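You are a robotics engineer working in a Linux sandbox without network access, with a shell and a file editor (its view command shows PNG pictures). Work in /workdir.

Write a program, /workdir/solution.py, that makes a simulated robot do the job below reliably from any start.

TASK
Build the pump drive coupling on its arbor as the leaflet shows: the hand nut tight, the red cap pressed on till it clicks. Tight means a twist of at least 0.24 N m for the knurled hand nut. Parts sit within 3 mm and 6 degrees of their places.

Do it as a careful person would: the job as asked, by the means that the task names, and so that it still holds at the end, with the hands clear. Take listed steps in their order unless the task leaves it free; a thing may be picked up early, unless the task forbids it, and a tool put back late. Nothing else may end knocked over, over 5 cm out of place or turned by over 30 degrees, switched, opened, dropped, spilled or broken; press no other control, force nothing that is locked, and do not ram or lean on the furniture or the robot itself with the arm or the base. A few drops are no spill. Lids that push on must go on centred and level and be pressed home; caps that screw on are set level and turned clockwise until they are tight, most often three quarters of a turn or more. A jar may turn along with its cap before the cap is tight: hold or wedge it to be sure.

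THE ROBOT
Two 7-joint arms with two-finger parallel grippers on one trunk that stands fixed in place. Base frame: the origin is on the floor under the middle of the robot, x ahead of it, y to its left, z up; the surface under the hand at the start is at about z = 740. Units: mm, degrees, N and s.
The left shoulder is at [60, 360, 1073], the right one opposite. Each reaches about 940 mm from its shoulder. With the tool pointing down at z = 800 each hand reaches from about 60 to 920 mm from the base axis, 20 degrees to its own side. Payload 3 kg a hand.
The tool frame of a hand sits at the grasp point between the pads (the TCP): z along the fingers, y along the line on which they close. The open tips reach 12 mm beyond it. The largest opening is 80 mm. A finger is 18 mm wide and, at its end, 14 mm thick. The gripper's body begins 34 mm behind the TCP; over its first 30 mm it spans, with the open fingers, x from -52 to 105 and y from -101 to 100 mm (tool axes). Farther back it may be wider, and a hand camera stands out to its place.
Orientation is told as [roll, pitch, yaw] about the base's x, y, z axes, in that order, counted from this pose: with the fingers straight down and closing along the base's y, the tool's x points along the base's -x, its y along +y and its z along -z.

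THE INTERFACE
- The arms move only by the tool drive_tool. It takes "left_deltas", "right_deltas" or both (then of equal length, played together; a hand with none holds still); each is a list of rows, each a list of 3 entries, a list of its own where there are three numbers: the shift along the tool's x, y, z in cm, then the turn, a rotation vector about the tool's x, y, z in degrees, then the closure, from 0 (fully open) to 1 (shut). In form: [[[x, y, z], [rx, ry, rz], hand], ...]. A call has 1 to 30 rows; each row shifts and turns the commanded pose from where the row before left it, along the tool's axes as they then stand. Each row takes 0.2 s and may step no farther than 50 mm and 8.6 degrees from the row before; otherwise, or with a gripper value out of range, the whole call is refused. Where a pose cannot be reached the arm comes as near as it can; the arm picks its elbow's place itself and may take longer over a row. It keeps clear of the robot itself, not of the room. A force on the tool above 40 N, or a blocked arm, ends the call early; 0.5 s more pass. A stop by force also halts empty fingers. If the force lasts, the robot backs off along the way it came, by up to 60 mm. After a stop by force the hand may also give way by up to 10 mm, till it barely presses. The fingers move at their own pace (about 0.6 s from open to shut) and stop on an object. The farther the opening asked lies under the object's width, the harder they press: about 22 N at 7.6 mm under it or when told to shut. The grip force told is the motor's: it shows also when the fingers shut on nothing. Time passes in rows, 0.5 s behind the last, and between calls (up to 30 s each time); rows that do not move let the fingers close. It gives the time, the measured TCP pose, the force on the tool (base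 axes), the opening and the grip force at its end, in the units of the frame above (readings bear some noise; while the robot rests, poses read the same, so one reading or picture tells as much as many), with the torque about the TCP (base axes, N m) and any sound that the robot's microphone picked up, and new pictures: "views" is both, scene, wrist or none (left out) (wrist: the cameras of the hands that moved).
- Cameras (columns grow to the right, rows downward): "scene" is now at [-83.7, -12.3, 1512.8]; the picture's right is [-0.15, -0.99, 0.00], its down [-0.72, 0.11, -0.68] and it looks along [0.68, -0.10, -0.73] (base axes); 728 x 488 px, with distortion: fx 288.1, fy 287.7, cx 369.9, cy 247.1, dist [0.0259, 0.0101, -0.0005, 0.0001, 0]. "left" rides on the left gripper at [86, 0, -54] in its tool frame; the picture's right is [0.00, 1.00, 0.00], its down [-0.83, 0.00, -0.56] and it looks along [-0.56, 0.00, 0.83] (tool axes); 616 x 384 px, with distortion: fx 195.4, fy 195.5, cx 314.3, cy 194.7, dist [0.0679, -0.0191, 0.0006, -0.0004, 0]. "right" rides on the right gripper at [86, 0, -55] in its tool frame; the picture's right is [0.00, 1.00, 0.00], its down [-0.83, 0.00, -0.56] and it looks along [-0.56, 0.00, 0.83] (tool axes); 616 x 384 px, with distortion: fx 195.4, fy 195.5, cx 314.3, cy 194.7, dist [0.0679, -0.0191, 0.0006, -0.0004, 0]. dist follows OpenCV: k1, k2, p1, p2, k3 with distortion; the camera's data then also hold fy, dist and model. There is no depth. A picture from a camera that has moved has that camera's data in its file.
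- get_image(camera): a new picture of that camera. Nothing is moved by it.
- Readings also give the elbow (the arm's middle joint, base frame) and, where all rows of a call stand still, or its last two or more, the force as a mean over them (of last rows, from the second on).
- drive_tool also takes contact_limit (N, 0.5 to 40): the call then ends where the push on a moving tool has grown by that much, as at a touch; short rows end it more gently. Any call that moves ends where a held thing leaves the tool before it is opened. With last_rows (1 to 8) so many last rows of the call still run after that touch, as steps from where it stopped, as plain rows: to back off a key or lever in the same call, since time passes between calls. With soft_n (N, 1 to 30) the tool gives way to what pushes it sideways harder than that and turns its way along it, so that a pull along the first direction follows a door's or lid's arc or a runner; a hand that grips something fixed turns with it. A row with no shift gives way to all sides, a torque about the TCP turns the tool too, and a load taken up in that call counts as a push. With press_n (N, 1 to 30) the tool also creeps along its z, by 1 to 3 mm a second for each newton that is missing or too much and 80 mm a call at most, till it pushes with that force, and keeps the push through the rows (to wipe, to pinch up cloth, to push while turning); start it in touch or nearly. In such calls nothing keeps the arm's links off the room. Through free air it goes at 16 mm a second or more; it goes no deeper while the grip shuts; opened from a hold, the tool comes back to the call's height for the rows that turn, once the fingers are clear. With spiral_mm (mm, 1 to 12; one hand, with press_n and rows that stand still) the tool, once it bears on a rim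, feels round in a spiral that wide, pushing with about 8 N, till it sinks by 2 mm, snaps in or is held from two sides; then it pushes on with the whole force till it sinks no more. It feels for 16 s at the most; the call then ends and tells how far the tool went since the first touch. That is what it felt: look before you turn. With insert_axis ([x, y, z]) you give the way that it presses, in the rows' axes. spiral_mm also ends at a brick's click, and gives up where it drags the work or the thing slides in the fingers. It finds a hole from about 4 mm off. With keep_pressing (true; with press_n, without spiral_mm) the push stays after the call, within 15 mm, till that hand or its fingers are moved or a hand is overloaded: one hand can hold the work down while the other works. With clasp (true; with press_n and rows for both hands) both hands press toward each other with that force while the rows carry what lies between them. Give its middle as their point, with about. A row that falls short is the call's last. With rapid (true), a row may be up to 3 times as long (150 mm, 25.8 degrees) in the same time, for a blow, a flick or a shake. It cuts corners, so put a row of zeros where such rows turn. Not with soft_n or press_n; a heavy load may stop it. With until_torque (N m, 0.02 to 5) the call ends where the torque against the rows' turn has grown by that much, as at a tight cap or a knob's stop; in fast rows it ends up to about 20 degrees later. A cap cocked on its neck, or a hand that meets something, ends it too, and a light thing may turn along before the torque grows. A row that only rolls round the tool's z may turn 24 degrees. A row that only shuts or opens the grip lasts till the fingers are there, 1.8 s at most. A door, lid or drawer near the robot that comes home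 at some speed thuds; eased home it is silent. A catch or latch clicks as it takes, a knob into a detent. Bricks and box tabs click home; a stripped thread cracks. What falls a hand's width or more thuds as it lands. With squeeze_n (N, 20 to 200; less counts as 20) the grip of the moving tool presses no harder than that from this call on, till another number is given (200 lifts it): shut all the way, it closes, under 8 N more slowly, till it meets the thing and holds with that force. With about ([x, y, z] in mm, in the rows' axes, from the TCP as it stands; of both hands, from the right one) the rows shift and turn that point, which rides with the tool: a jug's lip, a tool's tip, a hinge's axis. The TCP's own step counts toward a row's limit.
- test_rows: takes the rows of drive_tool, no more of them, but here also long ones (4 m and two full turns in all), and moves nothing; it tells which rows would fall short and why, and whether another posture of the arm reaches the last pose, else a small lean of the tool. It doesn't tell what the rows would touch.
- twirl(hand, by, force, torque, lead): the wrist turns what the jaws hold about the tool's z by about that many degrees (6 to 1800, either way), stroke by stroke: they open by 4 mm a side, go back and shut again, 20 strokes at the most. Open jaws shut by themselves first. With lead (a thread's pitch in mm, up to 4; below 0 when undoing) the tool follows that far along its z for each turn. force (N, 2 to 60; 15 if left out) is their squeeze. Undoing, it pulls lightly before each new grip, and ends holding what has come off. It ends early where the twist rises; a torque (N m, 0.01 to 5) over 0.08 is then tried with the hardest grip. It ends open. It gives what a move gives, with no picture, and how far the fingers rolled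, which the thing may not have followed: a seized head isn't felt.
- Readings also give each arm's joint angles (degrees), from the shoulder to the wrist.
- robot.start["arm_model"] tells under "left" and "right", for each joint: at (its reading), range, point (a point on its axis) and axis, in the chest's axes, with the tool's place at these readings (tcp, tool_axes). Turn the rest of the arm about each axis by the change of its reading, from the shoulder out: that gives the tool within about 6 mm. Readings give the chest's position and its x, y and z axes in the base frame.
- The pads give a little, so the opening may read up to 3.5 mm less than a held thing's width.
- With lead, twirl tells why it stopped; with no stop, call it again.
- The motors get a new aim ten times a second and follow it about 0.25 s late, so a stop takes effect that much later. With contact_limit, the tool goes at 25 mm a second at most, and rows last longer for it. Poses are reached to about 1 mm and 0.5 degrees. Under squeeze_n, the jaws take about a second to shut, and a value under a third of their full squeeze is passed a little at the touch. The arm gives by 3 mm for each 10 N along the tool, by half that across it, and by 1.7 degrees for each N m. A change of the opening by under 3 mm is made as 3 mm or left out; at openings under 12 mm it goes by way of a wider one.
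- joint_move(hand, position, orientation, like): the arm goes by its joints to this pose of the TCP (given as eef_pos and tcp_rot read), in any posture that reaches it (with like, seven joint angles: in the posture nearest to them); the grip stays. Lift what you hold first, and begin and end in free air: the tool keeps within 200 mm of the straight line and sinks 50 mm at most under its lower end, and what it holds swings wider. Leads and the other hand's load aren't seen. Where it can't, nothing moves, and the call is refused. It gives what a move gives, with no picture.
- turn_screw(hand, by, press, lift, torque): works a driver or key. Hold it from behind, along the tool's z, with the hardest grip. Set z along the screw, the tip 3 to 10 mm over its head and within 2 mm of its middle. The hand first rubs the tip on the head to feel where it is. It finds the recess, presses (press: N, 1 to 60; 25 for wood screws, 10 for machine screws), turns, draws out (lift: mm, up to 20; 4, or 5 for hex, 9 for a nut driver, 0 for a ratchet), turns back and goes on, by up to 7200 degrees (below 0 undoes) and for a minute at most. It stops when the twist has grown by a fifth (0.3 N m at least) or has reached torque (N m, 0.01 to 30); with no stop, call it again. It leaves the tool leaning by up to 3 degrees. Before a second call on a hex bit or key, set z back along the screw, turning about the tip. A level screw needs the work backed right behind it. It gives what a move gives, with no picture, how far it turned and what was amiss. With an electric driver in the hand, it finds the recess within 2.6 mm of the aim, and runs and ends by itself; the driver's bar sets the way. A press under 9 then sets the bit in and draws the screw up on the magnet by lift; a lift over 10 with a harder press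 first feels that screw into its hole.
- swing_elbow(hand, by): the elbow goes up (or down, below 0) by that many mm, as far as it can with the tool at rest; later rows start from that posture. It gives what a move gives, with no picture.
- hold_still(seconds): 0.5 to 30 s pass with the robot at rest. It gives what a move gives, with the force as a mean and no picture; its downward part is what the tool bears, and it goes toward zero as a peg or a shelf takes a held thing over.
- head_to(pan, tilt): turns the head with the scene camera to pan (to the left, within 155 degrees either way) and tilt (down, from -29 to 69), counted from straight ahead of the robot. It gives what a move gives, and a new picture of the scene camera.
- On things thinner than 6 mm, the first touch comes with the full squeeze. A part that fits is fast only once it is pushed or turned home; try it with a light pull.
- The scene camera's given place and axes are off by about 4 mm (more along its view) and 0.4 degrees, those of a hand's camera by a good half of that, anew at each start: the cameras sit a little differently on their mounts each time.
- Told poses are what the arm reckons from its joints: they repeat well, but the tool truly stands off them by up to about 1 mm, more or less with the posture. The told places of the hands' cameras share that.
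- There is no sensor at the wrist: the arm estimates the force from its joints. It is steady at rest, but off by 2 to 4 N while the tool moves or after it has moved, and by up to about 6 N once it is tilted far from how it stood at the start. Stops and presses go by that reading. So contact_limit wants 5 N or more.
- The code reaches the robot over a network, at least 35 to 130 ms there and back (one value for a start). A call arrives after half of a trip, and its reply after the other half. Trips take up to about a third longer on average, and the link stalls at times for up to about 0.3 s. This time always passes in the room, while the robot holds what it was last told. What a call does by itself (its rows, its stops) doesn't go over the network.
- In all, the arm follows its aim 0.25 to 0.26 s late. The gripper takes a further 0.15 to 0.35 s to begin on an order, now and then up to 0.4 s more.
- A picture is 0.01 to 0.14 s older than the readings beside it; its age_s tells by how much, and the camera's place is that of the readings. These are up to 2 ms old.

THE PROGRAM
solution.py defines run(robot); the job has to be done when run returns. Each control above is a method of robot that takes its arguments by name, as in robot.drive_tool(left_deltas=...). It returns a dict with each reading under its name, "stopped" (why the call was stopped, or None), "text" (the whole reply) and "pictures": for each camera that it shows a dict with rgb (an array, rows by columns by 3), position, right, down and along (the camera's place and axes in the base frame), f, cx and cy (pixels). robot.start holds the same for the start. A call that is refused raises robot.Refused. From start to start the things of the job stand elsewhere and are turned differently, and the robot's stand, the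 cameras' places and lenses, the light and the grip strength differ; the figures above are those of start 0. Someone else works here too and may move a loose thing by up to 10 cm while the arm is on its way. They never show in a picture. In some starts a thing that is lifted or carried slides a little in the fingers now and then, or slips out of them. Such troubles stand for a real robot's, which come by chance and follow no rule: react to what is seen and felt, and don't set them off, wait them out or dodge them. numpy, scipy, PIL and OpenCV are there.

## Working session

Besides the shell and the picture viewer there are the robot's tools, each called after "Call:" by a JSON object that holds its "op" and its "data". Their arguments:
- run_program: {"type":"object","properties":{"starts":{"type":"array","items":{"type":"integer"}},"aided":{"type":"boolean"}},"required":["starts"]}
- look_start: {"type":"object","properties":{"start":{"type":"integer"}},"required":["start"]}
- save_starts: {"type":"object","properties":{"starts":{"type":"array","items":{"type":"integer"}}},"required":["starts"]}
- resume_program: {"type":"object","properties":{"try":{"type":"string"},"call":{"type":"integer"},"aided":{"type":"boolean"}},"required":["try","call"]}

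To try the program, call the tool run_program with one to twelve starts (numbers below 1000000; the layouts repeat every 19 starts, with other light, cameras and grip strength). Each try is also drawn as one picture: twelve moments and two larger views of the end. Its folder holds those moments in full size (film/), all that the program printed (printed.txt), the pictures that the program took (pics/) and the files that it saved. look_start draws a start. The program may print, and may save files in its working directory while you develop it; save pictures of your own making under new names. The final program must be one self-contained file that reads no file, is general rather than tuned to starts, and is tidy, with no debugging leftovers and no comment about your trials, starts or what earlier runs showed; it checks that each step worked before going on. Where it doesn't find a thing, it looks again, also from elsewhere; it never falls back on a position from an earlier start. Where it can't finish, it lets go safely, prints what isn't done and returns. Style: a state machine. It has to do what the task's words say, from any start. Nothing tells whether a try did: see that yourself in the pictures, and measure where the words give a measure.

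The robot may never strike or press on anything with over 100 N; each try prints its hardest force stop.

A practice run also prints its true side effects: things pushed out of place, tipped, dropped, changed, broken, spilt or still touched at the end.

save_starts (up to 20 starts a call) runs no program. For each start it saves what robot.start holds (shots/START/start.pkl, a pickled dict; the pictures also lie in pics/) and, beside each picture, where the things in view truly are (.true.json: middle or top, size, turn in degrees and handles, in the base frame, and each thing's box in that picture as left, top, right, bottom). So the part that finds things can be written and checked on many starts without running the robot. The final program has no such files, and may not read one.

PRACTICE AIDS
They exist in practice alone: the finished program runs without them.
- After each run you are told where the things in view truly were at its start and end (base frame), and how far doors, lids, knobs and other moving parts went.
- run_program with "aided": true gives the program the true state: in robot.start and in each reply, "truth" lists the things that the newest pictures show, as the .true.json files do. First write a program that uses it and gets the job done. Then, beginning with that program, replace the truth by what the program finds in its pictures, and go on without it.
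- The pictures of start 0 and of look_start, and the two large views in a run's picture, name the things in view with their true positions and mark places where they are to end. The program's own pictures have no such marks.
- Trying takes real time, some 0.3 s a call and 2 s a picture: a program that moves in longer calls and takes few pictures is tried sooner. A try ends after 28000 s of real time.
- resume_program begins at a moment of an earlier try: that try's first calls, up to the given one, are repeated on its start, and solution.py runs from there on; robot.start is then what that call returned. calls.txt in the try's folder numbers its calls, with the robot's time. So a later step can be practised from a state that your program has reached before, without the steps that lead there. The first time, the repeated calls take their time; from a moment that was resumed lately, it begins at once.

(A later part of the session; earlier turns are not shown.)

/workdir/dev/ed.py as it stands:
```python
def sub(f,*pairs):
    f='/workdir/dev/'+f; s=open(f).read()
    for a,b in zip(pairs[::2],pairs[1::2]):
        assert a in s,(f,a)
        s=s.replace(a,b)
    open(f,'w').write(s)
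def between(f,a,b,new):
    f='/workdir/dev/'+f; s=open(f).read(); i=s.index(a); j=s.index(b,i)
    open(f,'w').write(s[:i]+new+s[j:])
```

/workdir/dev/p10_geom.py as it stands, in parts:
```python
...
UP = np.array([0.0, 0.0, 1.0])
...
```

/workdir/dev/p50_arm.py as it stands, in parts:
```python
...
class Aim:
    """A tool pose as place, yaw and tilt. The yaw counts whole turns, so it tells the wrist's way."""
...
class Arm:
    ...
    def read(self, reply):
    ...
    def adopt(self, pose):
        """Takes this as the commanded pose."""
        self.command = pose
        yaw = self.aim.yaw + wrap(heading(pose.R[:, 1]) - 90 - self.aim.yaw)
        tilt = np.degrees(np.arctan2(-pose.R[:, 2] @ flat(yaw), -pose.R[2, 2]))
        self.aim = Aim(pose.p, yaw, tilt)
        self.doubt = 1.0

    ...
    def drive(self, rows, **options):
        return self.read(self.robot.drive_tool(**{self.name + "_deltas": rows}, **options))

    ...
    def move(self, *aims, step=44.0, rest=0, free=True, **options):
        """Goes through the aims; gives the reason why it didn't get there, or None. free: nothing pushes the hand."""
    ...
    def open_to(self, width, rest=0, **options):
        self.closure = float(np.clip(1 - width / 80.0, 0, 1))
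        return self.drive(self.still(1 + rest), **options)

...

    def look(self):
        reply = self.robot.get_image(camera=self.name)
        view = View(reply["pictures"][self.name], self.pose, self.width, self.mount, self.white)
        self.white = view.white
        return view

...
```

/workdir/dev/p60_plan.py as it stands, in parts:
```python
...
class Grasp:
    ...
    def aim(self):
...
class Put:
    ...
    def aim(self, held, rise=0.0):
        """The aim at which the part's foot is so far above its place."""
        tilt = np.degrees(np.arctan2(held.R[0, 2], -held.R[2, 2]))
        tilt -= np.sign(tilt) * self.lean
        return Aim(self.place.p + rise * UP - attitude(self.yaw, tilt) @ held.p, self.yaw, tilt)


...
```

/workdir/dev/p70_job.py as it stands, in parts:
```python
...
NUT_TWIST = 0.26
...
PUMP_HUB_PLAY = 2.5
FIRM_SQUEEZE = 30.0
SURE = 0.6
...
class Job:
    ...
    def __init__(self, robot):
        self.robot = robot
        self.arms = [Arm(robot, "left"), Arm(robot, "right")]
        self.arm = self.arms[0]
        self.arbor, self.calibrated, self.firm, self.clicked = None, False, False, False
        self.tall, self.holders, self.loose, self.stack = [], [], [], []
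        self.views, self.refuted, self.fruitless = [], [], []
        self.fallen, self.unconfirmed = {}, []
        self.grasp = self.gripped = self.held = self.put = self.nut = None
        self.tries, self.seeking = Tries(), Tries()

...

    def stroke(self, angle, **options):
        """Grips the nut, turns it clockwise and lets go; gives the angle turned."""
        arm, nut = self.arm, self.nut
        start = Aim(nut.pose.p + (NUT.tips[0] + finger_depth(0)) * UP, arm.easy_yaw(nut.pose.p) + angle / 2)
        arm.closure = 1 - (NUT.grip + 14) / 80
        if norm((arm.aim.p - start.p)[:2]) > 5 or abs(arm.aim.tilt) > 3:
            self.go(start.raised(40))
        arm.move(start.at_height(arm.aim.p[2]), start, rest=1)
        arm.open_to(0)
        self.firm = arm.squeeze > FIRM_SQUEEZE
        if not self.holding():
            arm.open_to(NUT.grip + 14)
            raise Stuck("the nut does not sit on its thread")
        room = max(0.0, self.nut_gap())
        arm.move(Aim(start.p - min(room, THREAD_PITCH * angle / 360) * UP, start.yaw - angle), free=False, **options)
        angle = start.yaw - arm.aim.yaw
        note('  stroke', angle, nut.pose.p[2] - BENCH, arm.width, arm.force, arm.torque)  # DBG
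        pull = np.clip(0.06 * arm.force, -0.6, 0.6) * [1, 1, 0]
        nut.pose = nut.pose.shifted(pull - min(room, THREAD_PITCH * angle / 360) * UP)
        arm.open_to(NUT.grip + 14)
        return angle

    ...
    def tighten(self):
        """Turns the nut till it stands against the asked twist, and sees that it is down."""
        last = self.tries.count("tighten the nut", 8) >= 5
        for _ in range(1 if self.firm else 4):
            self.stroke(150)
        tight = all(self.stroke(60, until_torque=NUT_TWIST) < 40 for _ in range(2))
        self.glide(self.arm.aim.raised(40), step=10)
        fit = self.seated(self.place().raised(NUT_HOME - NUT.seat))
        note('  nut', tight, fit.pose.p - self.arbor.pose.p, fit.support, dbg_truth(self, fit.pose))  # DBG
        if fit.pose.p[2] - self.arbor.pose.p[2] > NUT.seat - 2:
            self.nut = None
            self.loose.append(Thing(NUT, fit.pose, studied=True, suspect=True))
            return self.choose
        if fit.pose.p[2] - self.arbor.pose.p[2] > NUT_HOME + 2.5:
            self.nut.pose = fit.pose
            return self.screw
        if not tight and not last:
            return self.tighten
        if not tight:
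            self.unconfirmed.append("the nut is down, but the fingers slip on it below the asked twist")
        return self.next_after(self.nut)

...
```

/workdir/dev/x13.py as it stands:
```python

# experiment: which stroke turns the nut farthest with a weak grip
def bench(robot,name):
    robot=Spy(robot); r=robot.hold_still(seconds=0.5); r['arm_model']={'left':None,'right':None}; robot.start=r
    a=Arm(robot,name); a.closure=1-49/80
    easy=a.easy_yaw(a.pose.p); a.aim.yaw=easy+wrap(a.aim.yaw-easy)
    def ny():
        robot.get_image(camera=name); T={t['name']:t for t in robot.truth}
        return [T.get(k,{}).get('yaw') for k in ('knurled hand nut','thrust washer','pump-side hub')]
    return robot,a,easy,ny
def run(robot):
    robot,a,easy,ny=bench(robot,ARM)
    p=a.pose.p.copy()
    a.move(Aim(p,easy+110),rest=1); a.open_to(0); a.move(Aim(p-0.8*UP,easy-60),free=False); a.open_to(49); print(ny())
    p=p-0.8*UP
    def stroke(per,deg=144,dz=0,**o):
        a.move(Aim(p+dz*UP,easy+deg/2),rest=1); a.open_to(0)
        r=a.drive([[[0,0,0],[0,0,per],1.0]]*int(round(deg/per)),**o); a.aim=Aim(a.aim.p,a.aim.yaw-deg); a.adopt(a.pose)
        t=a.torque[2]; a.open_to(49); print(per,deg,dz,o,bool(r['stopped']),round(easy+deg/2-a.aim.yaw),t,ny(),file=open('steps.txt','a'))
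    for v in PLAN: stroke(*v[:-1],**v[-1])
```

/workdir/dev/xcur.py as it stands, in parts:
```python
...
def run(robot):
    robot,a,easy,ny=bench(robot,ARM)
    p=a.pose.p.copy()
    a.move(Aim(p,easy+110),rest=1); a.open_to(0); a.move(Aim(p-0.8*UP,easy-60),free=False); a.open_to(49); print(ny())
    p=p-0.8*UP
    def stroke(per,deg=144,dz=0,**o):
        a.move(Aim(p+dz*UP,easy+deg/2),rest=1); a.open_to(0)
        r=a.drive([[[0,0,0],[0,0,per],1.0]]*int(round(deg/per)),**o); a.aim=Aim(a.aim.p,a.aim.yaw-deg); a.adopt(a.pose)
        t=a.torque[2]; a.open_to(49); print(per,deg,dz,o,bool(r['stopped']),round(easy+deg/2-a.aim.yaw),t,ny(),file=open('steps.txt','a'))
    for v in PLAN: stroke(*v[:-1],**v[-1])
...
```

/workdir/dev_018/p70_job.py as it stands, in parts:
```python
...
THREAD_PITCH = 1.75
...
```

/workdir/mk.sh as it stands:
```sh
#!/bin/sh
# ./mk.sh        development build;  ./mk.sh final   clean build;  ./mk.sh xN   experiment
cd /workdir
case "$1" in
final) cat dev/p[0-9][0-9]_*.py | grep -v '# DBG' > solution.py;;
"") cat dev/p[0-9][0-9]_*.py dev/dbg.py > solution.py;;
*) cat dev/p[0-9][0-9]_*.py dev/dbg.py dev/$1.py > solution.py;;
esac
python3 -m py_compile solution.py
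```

```bash
cd /workdir; cat runs/057*/steps.txt
```

```text
7.2 144 0 {} False 144 -0.12 [-60.0, 170.0, 89.0]
7.2 144 0 {} False 144 0.07 [-62.0, 170.0, 89.0]
7.2 144 0 {} False 144 0.18 [-63.0, 169.0, 88.0]
7.2 144 0 {} False 144 0.36 [-65.0, 169.0, 88.0]
7.2 144 0 {} False 144 0.29 [-66.0, 168.0, 88.0]
24 144 0 {} False 144 0.39 [-73.0, 168.0, 87.0]
24 144 0 {} False 144 -0.06 [-79.0, 168.0, 87.0]
24 144 0 {} False 144 -0.14 [-82.0, 167.0, 87.0]
7.2 144 0 {} False 144 -0.09 [-83.0, 167.0, 87.0]
7.2 144 0 {} False 144 -0.06 [-83.0, 167.0, 87.0]
7.2 144 0 {} False 144 0.11 [-84.0, 167.0, 86.0]
24 144 0 {} False 144 0.19 [-89.0, 167.0, 86.0]
24 144 0 {} False 144 0.17 [-91.0, 166.0, 86.0]
24 144 0 {} False 144 0.06 [-94.0, 166.0, 86.0]
7.2 144 -3 {} False 144 0.18 [-94.0, 166.0, 86.0]
7.2 144 -3 {} False 144 0.25 [-94.0, 166.0, 86.0]
7.2 144 4 {} False 144 0.31 [-95.0, 166.0, 86.0]
7.2 144 4 {} False 144 0.24 [-95.0, 166.0, 86.0]
2 60 0 {} False 60 0.22 [-95.0, 166.0, 86.0]
2 60 0 {} False 60 0.35 [-95.0, 166.0, 86.0]
7.2 60 0 {'until_torque': 0.24} True 1 -0.1 [-95.0, 166.0, 86.0]
7.2 60 0 {'until_torque': 0.26} True 0 0.18 [-95.0, 166.0, 86.0]
7.2 60 0 {'until_torque': 0.28} False 58 0.1 [-95.0, 166.0, 86.0]
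7.2 60 0 {'until_torque': 0.3} True 3 0.19 [-95.0, 166.0, 86.0]
7.2 60 0 {'until_torque': 0.32} True 0 0.08 [-95.0, 166.0, 86.0]
7.2 60 0 {'until_torque': 0.34} False 58 0.41 [-95.0, 166.0, 86.0]
7.2 60 0 {'until_torque': 0.36} True 3 -0.17 [-95.0, 166.0, 86.0]
24 96 0 {'until_torque': 0.24} True 3 -0.15 [-94.0, 166.0, 86.0]
24 96 0 {'until_torque': 0.26} True 21 0.06 [-94.0, 166.0, 86.0]
24 96 0 {'until_torque': 0.28} True 51 0.11 [-94.0, 166.0, 86.0]
24 96 0 {'until_torque': 0.3} True 21 -0.06 [-94.0, 166.0, 86.0]
24 96 0 {'until_torque': 0.32} True 24 -0.16 [-94.0, 166.0, 86.0]
24 96 0 {'until_torque': 0.34} True 29 -0.11 [-94.0, 166.0, 86.0]
24 96 0 {'until_torque': 0.36} False 95 0.09 [-95.0, 166.0, 86.0]
24 96 0 {'until_torque': 0.4} False 96 0.02 [-96.0, 166.0, 86.0]
```

```bash
cd /workdir; grep -i "heard\|crack" runs/057*/log.txt | head -3; python3 - <<'E'
s=open('/workdir/dev/x13.py').read()
s=s.replace("""    a.move(Aim(p,easy+110),rest=1); a.open_to(0); a.move(Aim(p-0.8*UP""","""    for per in (12,16,24):
        for k in range(6):
            y=easy+30+(k-2.5)*30
            a.move(Aim(p,y),rest=1); a.open_to(0)
            r=a.drive([[[0,0,0],[0,0,per],1.0]]*int(round(72/per)),until_torque=(.26,.18)[k%2]); a.aim=Aim(a.aim.p,a.aim.yaw-72); a.adopt(a.pose)
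            print('loose',per,(.26,.18)[k%2],bool(r['stopped']),round(y-a.aim.yaw),file=open('steps.txt','a'))
            a.move(Aim(p,y),free=False); a.open_to(49)
    a.move(Aim(p,easy+110),rest=1); a.open_to(0); a.move(Aim(p-0.8*UP""")
open('/workdir/dev/x14.py','w').write(s)
E
(cat dev/x14.py; echo "ARM='right'; N=(7.2,{}); F=(24,{}); U=dict(until_torque=.26); PLAN=[N]+[F]*3+[(7.2,72,U)]*6+[(12,72,U)]*6+[(16,80,U)]*6+[(24,72,U)]*6+[F]*3") > dev/xcur.py; ./mk.sh xcur
```

```text
(no output)
```

Call:
{"op": "resume_program", "data": {"try": "052_start175", "call": 348, "aided": true}}

```text
start 175: the program ran to its end; ended at 1354 s after 251 calls; force stops 0; side effects: none; picture: runs/058_start175/film.png
truly, at the start (base frame, mm): drive pin middle [719.0, 180.0, 762.0], turned -37.0 degrees; coupling bush middle [572.0, -118.0, 757.0], turned -76.0 degrees; drive pin middle [750.0, 131.0, 762.0], turned 53.0 degrees; coupling bush middle [539.0, -266.0, 757.0], turned 163.0 degrees; drive pin middle [658.0, 387.0, 762.0], turned 76.0 degrees; coupling bush middle [757.0, 23.0, 757.0], turned 163.0 degrees; drive pin middle [504.0, 196.0, 762.0], turned 38.0 degrees; coupling bush middle [673.0, -108.0, 757.0], turned -180.0 degrees; square-bore drive hub middle [424.0, 341.0, 753.0], turned 13.0 degrees; spacer collar middle [664.0, 474.0, 745.0], turned 152.0 degrees; pump-side hub middle [449.0, 70.0, 756.0], turned 163.0 degrees; thrust washer middle [649.0, -250.0, 754.0], turned -92.0 degrees; knurled hand nut middle [499.0, -75.0, 748.0], turned 156.0 degrees; thread guard cap middle [668.0, 344.0, 747.0], turned 13.0 degrees; washer stand middle [649.0, -250.0, 746.0], turned -92.0 degrees
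truly, at the end (base frame, mm): drive pin middle [609.0, 59.0, 788.0], turned -88.0 degrees; coupling bush middle [662.0, 59.0, 793.0], turned 14.0 degrees; drive pin middle [609.0, 111.0, 788.0], turned -137.0 degrees; coupling bush middle [609.0, 111.0, 793.0], turned -120.0 degrees; coupling bush middle [609.0, 58.0, 793.0], turned -167.0 degrees; drive pin middle [662.0, 58.0, 788.0], turned 79.0 degrees; coupling bush middle [661.0, 111.0, 793.0], turned 22.0 degrees; square-bore drive hub middle [635.0, 85.0, 777.0], turned 0.0 degrees; pump-side hub middle [635.0, 85.0, 816.0], turned -179.0 degrees; thrust washer middle [635.0, 84.0, 834.0], turned 12.0 degrees; knurled hand nut middle [635.0, 85.0, 844.0], turned 89.0 degrees; thread guard cap middle [668.0, 344.0, 747.0], turned 13.0 degrees; coupling leaflet middle [912.0, 73.0, 873.0], turned -88.0 degrees; pin rack middle [725.0, 340.0, 750.0], turned -90.0 degrees; washer stand middle [649.0, -250.0, 746.0], turned -92.0 degrees
[142.0, 13.0, -178.0]
```

```bash
cd /workdir; cat runs/058*/steps.txt; grep -i "heard\|crack" runs/058*/log.txt | head -3
```

```text
loose 12 0.26 False 72
loose 12 0.18 False 72
loose 12 0.26 False 72
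loose 12 0.18 False 72
loose 12 0.26 False 72
loose 12 0.18 True 46
loose 16 0.26 False 64
loose 16 0.18 False 63
loose 16 0.26 False 64
loose 16 0.18 False 64
loose 16 0.26 False 64
loose 16 0.18 False 64
loose 24 0.26 False 72
loose 24 0.18 False 72
loose 24 0.26 False 72
loose 24 0.18 False 72
loose 24 0.26 False 72
loose 24 0.18 True 54
7.2 144 0 {} False 144 0.27 [102.0, 12.0, -179.0]
24 144 0 {} False 145 -0.13 [97.0, 12.0, -179.0]
24 144 0 {} False 144 -0.13 [94.0, 12.0, -179.0]
24 144 0 {} False 144 0.13 [92.0, 12.0, -179.0]
7.2 72 0 {'until_torque': 0.26} False 71 0.12 [92.0, 12.0, -179.0]
7.2 72 0 {'until_torque': 0.26} True 1 -0.04 [92.0, 12.0, -179.0]
7.2 72 0 {'until_torque': 0.26} False 72 0.2 [92.0, 12.0, -179.0]
7.2 72 0 {'until_torque': 0.26} True 32 0.0 [92.0, 12.0, -179.0]
7.2 72 0 {'until_torque': 0.26} True 32 0.32 [92.0, 12.0, -179.0]
7.2 72 0 {'until_torque': 0.26} True 59 0.12 [92.0, 12.0, -179.0]
12 72 0 {'until_torque': 0.26} False 72 0.15 [92.0, 12.0, -179.0]
12 72 0 {'until_torque': 0.26} True 28 0.04 [92.0, 12.0, -179.0]
12 72 0 {'until_torque': 0.26} False 72 0.2 [91.0, 12.0, -179.0]
12 72 0 {'until_torque': 0.26} True 1 -0.04 [91.0, 12.0, -179.0]
12 72 0 {'until_torque': 0.26} True 1 0.16 [91.0, 12.0, -179.0]
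12 72 0 {'until_torque': 0.26} True 30 0.1 [91.0, 12.0, -179.0]
16 80 0 {'until_torque': 0.26} True 6 0.27 [91.0, 12.0, -179.0]
16 80 0 {'until_torque': 0.26} True 2 0.48 [91.0, 12.0, -179.0]
16 80 0 {'until_torque': 0.26} True 5 0.27 [91.0, 12.0, -179.0]
16 80 0 {'until_torque': 0.26} True 4 0.31 [91.0, 12.0, -179.0]
16 80 0 {'until_torque': 0.26} True 3 0.26 [91.0, 12.0, -179.0]
16 80 0 {'until_torque': 0.26} True 5 0.23 [91.0, 12.0, -179.0]
24 72 0 {'until_torque': 0.26} False 72 0.07 [91.0, 12.0, -179.0]
24 72 0 {'until_torque': 0.26} True 31 -0.03 [91.0, 12.0, -179.0]
24 72 0 {'until_torque': 0.26} True 64 0.29 [91.0, 12.0, -179.0]
24 72 0 {'until_torque': 0.26} True 4 0.11 [91.0, 12.0, -179.0]
24 72 0 {'until_torque': 0.26} True 3 0.1 [91.0, 12.0, -179.0]
24 72 0 {'until_torque': 0.26} True 11 -0.07 [91.0, 12.0, -179.0]
24 144 0 {} False 144 0.07 [90.0, 12.0, -179.0]
24 144 0 {} False 144 0.0 [90.0, 12.0, -179.0]
24 144 0 {} False 143 -0.13 [89.0, 12.0, -179.0]
```

```bash
cd /workdir/dev; PYTHONPATH=. python3 - <<'E'
from ed import *
sub('p50_arm.py','''    def look(self):
''','''    def flick(self, angle):
        """Rolls the tool clockwise as fast as the wrist may."""
        count = int(np.ceil(angle / 24))
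        self.drive([[[0.0, 0.0, 0.0], [0.0, 0.0, angle / count], self.closure]] * count)
        self.adopt(self.pose)

    def look(self):
''')
sub('p70_job.py','FIRM_SQUEEZE = 30.0','FIRM_SQUEEZE = 38.0',
'self.arbor, self.calibrated, self.firm, self.clicked = None, False, False, False','self.arbor, self.calibrated, self.clicked, self.squeeze = None, False, False, 0.0',
'def stroke(self, angle, **options):','def stroke(self, angle, brisk=False, **options):',
'self.firm = arm.squeeze > FIRM_SQUEEZE','self.squeeze = arm.squeeze',
'''        arm.move(Aim(start.p - min(room, THREAD_PITCH * angle / 360) * UP, start.yaw - angle), free=False, **options)
''','''        end = Aim(start.p - min(room, THREAD_PITCH * angle / 360) * UP, start.yaw - angle)
        if brisk:
            arm.flick(angle)
        else:
            arm.move(end, free=False, **options)
''',
'''        """Turns the nut till it stands against the asked twist, and sees that it is down."""
        last = self.tries.count("tighten the nut", 8) >= 5
        for _ in range(1 if self.firm else 4):
            self.stroke(150)
        tight = all(self.stroke(60, until_torque=NUT_TWIST) < 40 for _ in range(2))
''','''        """Turns the nut till the fingers slip on it; a weak grip adds brisk turns, which bite harder on the knurl."""
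        self.tries.count("tighten the nut", 6)
        self.stroke(150)
        for _ in range(int((FIRM_SQUEEZE - self.squeeze) / 5)):
            self.stroke(144, brisk=True)
        return self.check_nut

    def check_nut(self):
        """Checks that the nut twice stands against the asked twist, and sees that it is down."""
        stands = (angle for angle in range(60, 120, 10) if self.stroke(angle, until_torque=NUT_TWIST) < angle - 8)
        tight = len(list(itertools.islice(stands, 2))) == 2
''',
'''        if not tight and not last:
''','''        if not tight and self.tries["tighten the nut"] < 4:
''')
E
cd ..; ./mk.sh; awk '/def nut_gap/,/# ---- the end/' dev/p70_job.py; cat dev/tl.py | head -40
```

```text
    def nut_gap(self):
        return self.nut.pose.p[2] - self.arbor.pose.p[2] - NUT_HOME

    def stroke(self, angle, brisk=False, **options):
        """Grips the nut, turns it clockwise and lets go; gives the angle turned."""
        arm, nut = self.arm, self.nut
        start = Aim(nut.pose.p + (NUT.tips[0] + finger_depth(0)) * UP, arm.easy_yaw(nut.pose.p) + angle / 2)
        arm.closure = 1 - (NUT.grip + 14) / 80
        if norm((arm.aim.p - start.p)[:2]) > 5 or abs(arm.aim.tilt) > 3:
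            self.go(start.raised(40))
        arm.move(start.at_height(arm.aim.p[2]), start, rest=1)
        arm.open_to(0)
        self.squeeze = arm.squeeze
        if not self.holding():
            arm.open_to(NUT.grip + 14)
            raise Stuck("the nut does not sit on its thread")
        room = max(0.0, self.nut_gap())
        end = Aim(start.p - min(room, THREAD_PITCH * angle / 360) * UP, start.yaw - angle)
        if brisk:
            arm.flick(angle)
        else:
            arm.move(end, free=False, **options)
        angle = start.yaw - arm.aim.yaw
        note('  stroke', angle, nut.pose.p[2] - BENCH, arm.width, arm.force, arm.torque)  # DBG
        pull = np.clip(0.06 * arm.force, -0.6, 0.6) * [1, 1, 0]
        nut.pose = nut.pose.shifted(pull - min(room, THREAD_PITCH * angle / 360) * UP)
        arm.open_to(NUT.grip + 14)
        return angle

    def screw(self):
        """Runs the nut down its thread."""
        while self.nut_gap() > 0.1:
            self.stroke(220)
        return self.tighten

    def tighten(self):
        """Turns the nut till the fingers slip on it; a weak grip adds brisk turns, which bite harder on the knurl."""
        self.tries.count("tighten the nut", 6)
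        self.stroke(150)
        for _ in range(int((FIRM_SQUEEZE - self.squeeze) / 5)):
            self.stroke(144, brisk=True)
        return self.check_nut

    def check_nut(self):
        """Checks that the nut twice stands against the asked twist, and sees that it is down."""
        stands = (angle for angle in range(60, 120, 10) if self.stroke(angle, until_torque=NUT_TWIST) < angle - 8)
        tight = len(list(itertools.islice(stands, 2))) == 2
        self.glide(self.arm.aim.raised(40), step=10)
        fit = self.seated(self.place().raised(NUT_HOME - NUT.seat))
        note('  nut', tight, fit.pose.p - self.arbor.pose.p, fit.support, dbg_truth(self, fit.pose))  # DBG
        if fit.pose.p[2] - self.arbor.pose.p[2] > NUT.seat - 2:
            self.nut = None
            self.loose.append(Thing(NUT, fit.pose, studied=True, suspect=True))
            return self.choose
        if fit.pose.p[2] - self.arbor.pose.p[2] > NUT_HOME + 2.5:
            self.nut.pose = fit.pose
            return self.screw
        if not tight and self.tries["tighten the nut"] < 4:
            return self.tighten
        if not tight:
            self.unconfirmed.append("the nut is down, but the fingers slip on it below the asked twist")
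        return self.next_after(self.nut)

    # ---- the end
"""compact timeline: tl.py run [from-state-regex] [max chars]"""
import sys,re
L=open(f'/workdir/runs/{sys.argv[1]}/log.txt').read().split('\n'); out=[]; kind=''
for l in L:
    l=re.sub(r' +',' ',l).replace('[ ','[').replace(' ]',']')
    if l.startswith('STATE'):
        p=l.split(); k=' '.join(p[2:-1]); s=p[1]
        if s=='choose' and out and out[-1].startswith(('insp','nut')) or k!=kind: out.append('\n#'+k)
        kind=k
        if s in('survey','study','miss','lost','recover','stage','push_cap','find_arbor'): out.append(s.upper())
    elif 'DROP (test)' in l: out.append('DROP')
    elif 'DROP' in l and 'test' not in l: out.append('drop')
    elif 'TILTED' in l:
        t=eval(l.split('TILTED')[1]); s=f"T({t['name'].split()[-1]} {[int(x) for x in t['centre']]} {t['tilt']})"
        if s not in out: out.append(s)
    elif l.startswith(' stock '+kind+' [') and 'err' in l:
        m=re.search(r'\] -?\d+ (\S+) err \[(.*)\] tilt (\d+)',l); e=max(abs(float(x)) for x in m[2].split())
        if e>3.5 or float(m[1])<.6 or m[3]!='0': out.append(f's({m[1]} e{e:.0f} t{m[3]})')
    elif l.startswith(' study'):
        m=re.search(r'\] (\d+) \[(.*?)\] (\S+)( err \[(.*)\] tilt (\d+))?',l); out.append(f'st(l{m[1]} {m[3]} e[{m[5]}] t{m[6]})')
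    elif l.startswith(' grasp'):
        p=l.split(']')[1].split(); out.append(f'g({l.split()[1][0]} y{float(p[0]):.0f} t{p[1]} c{float(p[-3]):.0f})')
    elif l.startswith(' close'):
        v=[float(x) for x in re.findall(r'-?\d+\.?\d*',l)]
        if v[4]<.55 or (len(v)>8 and max(map(abs,v[6:9]))>2.8): out.append(f'close({v[4]} e{v[6:9]})')
    elif l.startswith(' put'):
        p=l.split()
        if abs(float(p[2]))>20: out.append(f'p(t{float(p[2]):.0f})')
    elif l.startswith(' inhand'):
        v=[float(x) for x in re.findall(r'-?\d+\.?\d*',l)]
        if abs(v[0])>4.5 or abs(v[2])>3 or abs(v[3])>2.5 or v[4]<.5 or (len(v)>8 and max(map(abs,v[6:9]))>3.2): out.append('ih('+l[8:]+')')
    elif l.startswith(' spiral'): out.append('sp>'+l.split()[1])
    elif l.startswith(' inspect'):
        v=[float(x) for x in re.findall(r'-?\d+\.?\d*',l)]; out.append('insp'+(f'(z{v[2]} s{v[4]} n{v[5]:.0f} t{v[9:10]})' if abs(v[2])>1.8 or v[4]<.5 else ''))
    elif l.startswith((' nut',' grip short',' set down',' push',' elbow',' SHORT',' off')) : out.append(l.strip()[:60])
    elif 'passed its limit' in l or 'blocked' in l or 'crack' in l or 'TEST' in l: out.append('!!'+l[:90])
s=' '.join(out); print(sys.argv[1],s[:int(sys.argv[2]) if len(sys.argv)>2 else 3000])
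```

```bash
cd /workdir; ls; ls dev; cat mk.sh; wc -l solution.py; grep -n "def tighten" -A95 solution.py
```

```text
__pycache__
dev
dev_018
dev_old
mk.sh
pics
runs
shots
solution.py
start0
summ.py
summ2.py
al.py
an.sh
c1.py
c2.py
c3.py
c4.py
cs.py
dbg.py
dims.py
dv.py
e1.py
e2.py
e3.py
e4.py
ed.py
ev.py
ev2.py
fs.py
fs2.py
g1.py
g2.py
geo.py
i1.py
k1.py
k2.py
layouts.pkl
lib0.py
meas0.py
mont.py
mounts.pkl
mounts2.pkl
n1.py
n2.py
n3.py
n4.py
n5.py
n6.py
p00_head.py
p10_geom.py
p20_models.py
p30_view.py
p40_find.py
p50_arm.py
p60_plan.py
p70_job.py
pins.py
r136.py
r155.py
r91.py
r94.py
rep.py
rod.py
rod2.py
se.py
se2.py
se3.py
st.py
sv.py
t1.py
t10.py
t11.py
t12.py
t13.py
t14.py
t15.py
t16.py
t17.py
t2.py
t3.py
t5.py
t6.py
t7.py
t8.py
t9.py
tl.py
truth.py
v1.py
v2.py
v3.py
w1.py
x1.py
x10.py
x11.py
x12.py
x13.py
x14.py
x2.py
x3.py
x3b.py
x4.py
x5.py
x6.py
x7.py
x8.py
x9.py
xcur.py
xlib.py
y1.py
#!/bin/sh
# ./mk.sh        development build;  ./mk.sh final   clean build;  ./mk.sh xN   experiment
cd /workdir
case "$1" in
final) cat dev/p[0-9][0-9]_*.py | grep -v '# DBG' > solution.py;;
"") cat dev/p[0-9][0-9]_*.py dev/dbg.py > solution.py;;
*) cat dev/p[0-9][0-9]_*.py dev/dbg.py dev/$1.py > solution.py;;
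esac
python3 -m py_compile solution.py
2042 solution.py
1954:    def tighten(self):
1955-        """Turns the nut till the fingers slip on it; a weak grip adds brisk turns, which bite harder on the knurl."""
1956-        self.tries.count("tighten the nut", 6)
1957-        self.stroke(150)
1958-        for _ in range(int((FIRM_SQUEEZE - self.squeeze) / 5)):
1959-            self.stroke(144, brisk=True)
1960-        return self.check_nut
1961-
1962-    def check_nut(self):
1963-        """Checks that the nut twice stands against the asked twist, and sees that it is down."""
1964-        stands = (angle for angle in range(60, 120, 10) if self.stroke(angle, until_torque=NUT_TWIST) < angle - 8)
1965-        tight = len(list(itertools.islice(stands, 2))) == 2
1966-        self.glide(self.arm.aim.raised(40), step=10)
1967-        fit = self.seated(self.place().raised(NUT_HOME - NUT.seat))
1968-        note('  nut', tight, fit.pose.p - self.arbor.pose.p, fit.support, dbg_truth(self, fit.pose))  # DBG
1969-        if fit.pose.p[2] - self.arbor.pose.p[2] > NUT.seat - 2:
1970-            self.nut = None
1971-            self.loose.append(Thing(NUT, fit.pose, studied=True, suspect=True))
1972-            return self.choose
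1973-        if fit.pose.p[2] - self.arbor.pose.p[2] > NUT_HOME + 2.5:
1974-            self.nut.pose = fit.pose
1975-            return self.screw
1976-        if not tight and self.tries["tighten the nut"] < 4:
1977-            return self.tighten
1978-        if not tight:
1979-            self.unconfirmed.append("the nut is down, but the fingers slip on it below the asked twist")
1980-        return self.next_after(self.nut)
1981-
1982-    # ---- the end
1983-
1984-    def finish(self):
1985-        self.park()
1986-        print(f"Not done: {'; '.join(self.unconfirmed)}." if self.unconfirmed else "The coupling is built.")
1987-
1988-    def give_up(self, reason):
1989-        try:
1990-            if self.held and self.holding():
1991-                self.set_down()
1992-            self.park()
1993-        except (Interrupted, self.robot.Refused):
1994-            print("The hand could not be taken clear.")
1995-        if self.kind:
1996-            print(f"Not done: {', '.join(kind.name for kind in ORDER[len(self.stack):])} ({reason}).")
1997-
1998-
1999-def run(robot):
2000-    robot = Spy(robot)  # DBG
2001-    Job(robot).run()
2002-import pickle,builtins
2003-def log(*a): builtins.print(*a,file=open('log.txt','a'))
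2004-np.set_printoptions(precision=2,suppress=True,linewidth=200)
2005-NM={'square-bore drive hub':'drive hub','spacer collar':'collar','drive pin':'pin','coupling bush':'bush','pump-side hub':'pump hub','thrust washer':'washer','knurled hand nut':'nut','thread guard cap':'cap'}
2006-class Spy:
2007-    def __init__(s,r): s._r=r; s.n=0; s.start=r.start; s.Refused=r.Refused; s.last=r.start; s.tag=''; s.note={}; s.seen={}
2008-    def __getattr__(s,k):
2009-        f=getattr(s._r,k)
2010-        def g(**a):
2011-            r=f(**a); s.n+=1
2012-            if k=='get_image':
2013-                pickle.dump(dict(pic=r['pictures'][a['camera']],last={x:y for x,y in s.last.items() if x!='pictures'},truth=r.get('truth'),h=a['camera'],**s.note),open(f"v{s.n:03d}_{a['camera'][0]}_{s.tag}.pkl",'wb'))
2014-                log(f'   pic {s.n}')
2015-                s.truth=r.get('truth')
2016-                for t in s.truth or []: s.seen[t['name'],tuple(t['centre'])]=t
2017-            elif k=='test_rows':
2018-                if 'every row is in reach' not in r['text']: log('   TEST',r['text'][:150].replace('would fall short',''))
2019-            else:
2020-                s.last=r
2021-                if 'thud' in r['text'] or 'left the tool' in r['text']: s.seen={}; log('   DROP at',r['left_eef_pos'],r['right_eef_pos'])
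2022-                extra=[l for l in r['text'].split('\n') if not l.startswith(('left','right','chest','head','time_s','truth','stops so far'))]
2023-                if extra: log(f'   [{s.n}]',' | '.join(extra)[:330].replace('the force on the tool','F').replace("the commanded pose now lies on the row's line, as far along as the tool got",'..'))
2024-            return r
2025-        return g
2026-def show(a,tag=''):
2027-    print(f'[{a.robot.n}]',tag,a.pose.p,'rot',rotvec(a.pose.R@a.aim.pose.R.T),'F',a.force,'T',a.torque,'w',a.width,a.reply[a.name+'_finger_force'])
2028-
2029-NM.update({'pin rack':'pin rack','washer stand':'washer stand','coupling leaflet':'leaflet'})
2030-def note(*a):
2031-    log(*[np.round(x,2) if isinstance(x,(float,np.ndarray)) else x for x in a])
2032-def dbg_truth(job,pose,kind=None):
2033-    kind=kind or job.kind; T=[t for t in getattr(job.robot,'truth',None) or [] if NM.get(t['name'])==kind.name]
2034-    if not T: return ''
2035-    c=pose.out([0,0,kind.height/2]); t=min(T,key=lambda t:norm(t['centre']-c))
2036-    return f"err {np.round(c-t['centre'],1)} tilt {t['tilt']}"+(f" yaw {wrap(pose.yaw-t['yaw']-90,kind.period):.1f}" if kind.period else '')
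2037-def dbg_stock(job):
2038-    keep=getattr(job.robot,'truth',None); job.robot.truth=list(job.robot.seen.values())
2039-    for t in job.tall[:1]+job.holders+job.loose: note('   stock',t.kind.name,t.pose.p,round(t.pose.yaw),t.support,dbg_truth(job,t.pose,t.kind))
2040-    for t in job.robot.truth:
2041-        if t['tilt']>5: note('   TILTED',t)
2042-    job.robot.seen={}; job.robot.truth=keep
```

```bash
cd /workdir; sed -n 1860,1955p solution.py; grep -n "def flick" -B25 -A25 solution.py; grep -n "FIRM_SQUEEZE\|NUT_TWIST" solution.py; cat /tmp/tw.py /tmp/ny2.py; cat dev/an.sh
```

```text
    def seated(self, pose):
        """Fits the present part at this pose or above it: in one picture if that is plain, else in several."""
        kind, home = self.kind, self.arbor.pose.inverse() * pose
        views, fits = [], []
        for look in (lambda: [self.arm.look()], lambda: self.look_about(pose.p)):
            for view in look():
                self.register(view, Body(kind.solids, self.arbor.pose * home))
                views.append(view)
                fits.append(fits_along_seat(view, kind, self.arbor.pose * home, self.bodies()))
            best = best_of_all_views(views, kind, fits, self.bodies())
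            note('  seat', len(views), best.support, best.count)  # DBG
            if best.support > (0.72 if kind is PIN else PLAIN):
                break
        note('  inspect', best.pose.p - pose.p, best.pose.yaw - pose.yaw, best.support, best.count, dbg_truth(self, best.pose))  # DBG
        return best

    def inspect(self):
        """Checks that the part sits where it belongs; one that sits too high or upside down is taken again."""
        kind, fit = self.kind, self.seated(self.place())
        if kind is NUT and fit.support < PLAIN:
            overturned = self.seated(NUT.reversed(self.place().raised(NUT_HOME - NUT.seat)))
            fit = max(fit, overturned, key=lambda fit: fit.support)
        if fit.support < 0.42:
            self.fallen[kind] = fit.pose.p
            return self.survey
        too_high = fit.pose.p[2] - self.place().p[2]
        if kind is CAP and not self.clicked and too_high < 8:
            return self.push_cap
        if too_high > 3.5 or lean_of(fit.pose):
            self.loose.append(Thing(kind, fit.pose, studied=True))
            return self.choose
        part = Thing(kind, fit.pose.raised(-too_high), margin=1)
        if kind is NUT:
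            self.nut = part
            return self.screw
        return self.next_after(part)

    def next_after(self, part):
        """Takes a part as done, and gives the state that begins with the next one."""
        self.stack.append(part)
        self.nut, self.tries, self.seeking = None, Tries(), Tries()
        return self.choose

    def push_cap(self):
        """Presses the cap on with the tips of the shut fingers."""
        arm, top = self.arm, self.place().p + CAP.height * UP
        force = 20 + 7 * self.tries.count("make the cap click", 2)
        arm.closure = 1.0
        self.go(Aim(top + 28 * UP, arm.easy_yaw(top)))
        arm.move(arm.aim.raised(-18), step=2.5, free=False, contact_limit=6)
        arm.press(force)
        self.clicked = "snap" in arm.sounds
        note('  push', arm.pose.p - top, arm.force, arm.sounds)  # DBG
        arm.move(arm.aim.raised(40), step=10, rest=2)
        arm.open_to(40)
        return self.inspect

    # ---- states: the nut

    def nut_gap(self):
        return self.nut.pose.p[2] - self.arbor.pose.p[2] - NUT_HOME

    def stroke(self, angle, brisk=False, **options):
        """Grips the nut, turns it clockwise and lets go; gives the angle turned."""
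        arm, nut = self.arm, self.nut
        start = Aim(nut.pose.p + (NUT.tips[0] + finger_depth(0)) * UP, arm.easy_yaw(nut.pose.p) + angle / 2)
        arm.closure = 1 - (NUT.grip + 14) / 80
        if norm((arm.aim.p - start.p)[:2]) > 5 or abs(arm.aim.tilt) > 3:
            self.go(start.raised(40))
        arm.move(start.at_height(arm.aim.p[2]), start, rest=1)
        arm.open_to(0)
        self.squeeze = arm.squeeze
        if not self.holding():
            arm.open_to(NUT.grip + 14)
            raise Stuck("the nut does not sit on its thread")
        room = max(0.0, self.nut_gap())
        end = Aim(start.p - min(room, THREAD_PITCH * angle / 360) * UP, start.yaw - angle)
        if brisk:
            arm.flick(angle)
        else:
            arm.move(end, free=False, **options)
        angle = start.yaw - arm.aim.yaw
        note('  stroke', angle, nut.pose.p[2] - BENCH, arm.width, arm.force, arm.torque)  # DBG
        pull = np.clip(0.06 * arm.force, -0.6, 0.6) * [1, 1, 0]
        nut.pose = nut.pose.shifted(pull - min(room, THREAD_PITCH * angle / 360) * UP)
        arm.open_to(NUT.grip + 14)
        return angle

    def screw(self):
        """Runs the nut down its thread."""
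        while self.nut_gap() > 0.1:
            self.stroke(220)
        return self.tighten

    def tighten(self):
        """Turns the nut till the fingers slip on it; a weak grip adds brisk turns, which bite harder on the knurl."""
960-            error = np.r_[np.degrees(aim.p - tool.p) / 1000, rotvec(aim.pose.R @ tool.R.T)]
961-            joints = joints + slopes.T @ np.linalg.solve(slopes @ slopes.T + 1e-4 * np.eye(6), error)
962-            path += points[2:4]
963-        return np.array(path)
964-
965-    def untwist(self):
966-        """Takes out the twist that the upper arm gathers on its ways; the hand is high up, with no yaw or tilt."""
967-        for _ in range(4):
968-            if abs(self.joints[2]) > 24:
969-                like = self.joints + self.joints[2] * np.array([1, 0, -1, 0, 0, 0, 0])
970-                self.read(self.robot.joint_move(hand=self.name, position=self.aim.p.tolist(),
971-                                                orientation=[0.0, 0.0, 0.0], like=like.tolist()))
972-                self.aim = Aim(self.aim.p, 0)
973-                self.adopt(self.pose)
974-                note('  untwist', self.joints)  # DBG
975-
976-    def open_to(self, width, rest=0, **options):
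977-        self.closure = float(np.clip(1 - width / 80.0, 0, 1))
978-        return self.drive(self.still(1 + rest), **options)
979-
980-    def press(self, force, **options):
981-        """Pushes straight down with this force."""
982-        self.drive(self.still(5), press_n=force, insert_axis=(self.command.R.T @ -UP).tolist(), **options)
983-        self.adopt(self.pose)
984-
985:    def flick(self, angle):
986-        """Rolls the tool clockwise as fast as the wrist may."""
987-        count = int(np.ceil(angle / 24))
988-        self.drive([[[0.0, 0.0, 0.0], [0.0, 0.0, angle / count], self.closure]] * count)
989-        self.adopt(self.pose)
990-
991-    def look(self):
992-        reply = self.robot.get_image(camera=self.name)
993-        view = View(reply["pictures"][self.name], self.pose, self.width, self.mount, self.white)
994-        self.white = view.white
995-        return view
996-
997-    def wrist(self, aim):
998-        """The frame of the wrist's bend at this aim, with z along its axis."""
999-        axis = aim.pose.R[:, 2]
1000-        inward = (self.shoulder - aim.p) * [1, 1, 0]
1001-        inward -= axis * (inward @ axis)
1002-        inward /= norm(inward)
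1003-        across = axis[[1, 2, 0]] * inward[[2, 0, 1]] - axis[[2, 0, 1]] * inward[[1, 2, 0]]
1004-        return Pose(aim.p - 207 * axis + 88 * inward, np.array([axis, inward, across]).T)
1005-
1006-    def easy_yaw(self, spot):
1007-        """The yaw at this spot that leaves the wrist as much turn one way as the other."""
1008-        return heading(spot - self.shoulder) - 45 * self.side
1009-
1010-    def kink(self, aim):
1285:NUT_TWIST = 0.26
1288:FIRM_SQUEEZE = 38.0
1958:        for _ in range(int((FIRM_SQUEEZE - self.squeeze) / 5)):
1964:        stands = (angle for angle in range(60, 120, 10) if self.stroke(angle, until_torque=NUT_TWIST) < angle - 8)
import pickle,glob,re,os,sys
import numpy as np
for d in sorted(glob.glob('/workdir/runs/04[4-9]*')+glob.glob('/workdir/runs/05*')):
    if not os.path.exists(d+'/log.txt'): continue
    L=open(d+'/log.txt').read()
    ff={'left':[],'right':[]}
    for f in glob.glob(d+'/v*_align.pkl'):
        p=pickle.load(open(f,'rb')); ff[p['h']].append(p['last'][p['h']+'_finger_force'])
    t=L[L.find('STATE tighten'):] if 'STATE tighten' in L else ''
    st=re.findall(r'stroke ([-\d.]+) [\d.]+ [\d.]+ \[.*?\] \[\s*\S+\s+\S+\s+(\S+?)\s*\]',t)
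    print(os.path.basename(d),{k:round(float(np.median(v)),1) for k,v in ff.items() if v},' '.join(f"{float(a):.0f}:{b}" for a,b in st))
import pickle,glob,sys,os
import numpy as np
from multiprocessing import Pool
def one(d):
    out=[];ff=[]
    fs=sorted(glob.glob(d+'/v*.pkl'))
    for f in fs:
        if 'align' in f:
            p=pickle.load(open(f,'rb')); ff.append(p['last'][p['h']+'_finger_force'])
            if len(ff)>2: break
    for f in fs[-32:]:
        p=pickle.load(open(f,'rb'))
        t={x['name']:x for x in p['truth'] or []}
        n=t.get('knurled hand nut')
        if n and 830<n['centre'][2]<860 and n['tilt']<5: out.append((n['centre'][2],n['yaw'],t.get('thrust washer',{}).get('yaw')))
    top=[o for o in out if o[0]>850]; low=[o for o in out if o[0]<846]
    if top and low: return (round(float(np.median(ff)),1),os.path.basename(d),top[-1],low[0],low[-1],(low[-1][1]-top[-1][1]+180)%360-180)
ds=[d for d in sorted(glob.glob('runs/0[345]*')) if glob.glob(d+'/v*.pkl')]
with Pool(4) as P: R=[r for r in P.map(one,ds) if r]
for r in sorted(R): print(*r)
#!/bin/sh
for d in runs/$1; do python3 dev/tl.py $(basename $d) 9000 | grep -v "^#[a-z ]* \(FIND_ARBOR \)\?g([^)]*) \(p([^)]*) \)\?\(sp>[-0-9.]* \)\?insp $" | grep -v "^#None\|^#nut g([^)]*) insp insp nut True [^A-Z]*$" | sed 's/ T(pin \[[^]]*\] 180)//g; s/ T(bush \[[^]]*\] 180)//g' | cut -c1-${2:-500}; grep -q "snap" $d/log.txt || echo NOSNAP; done
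```

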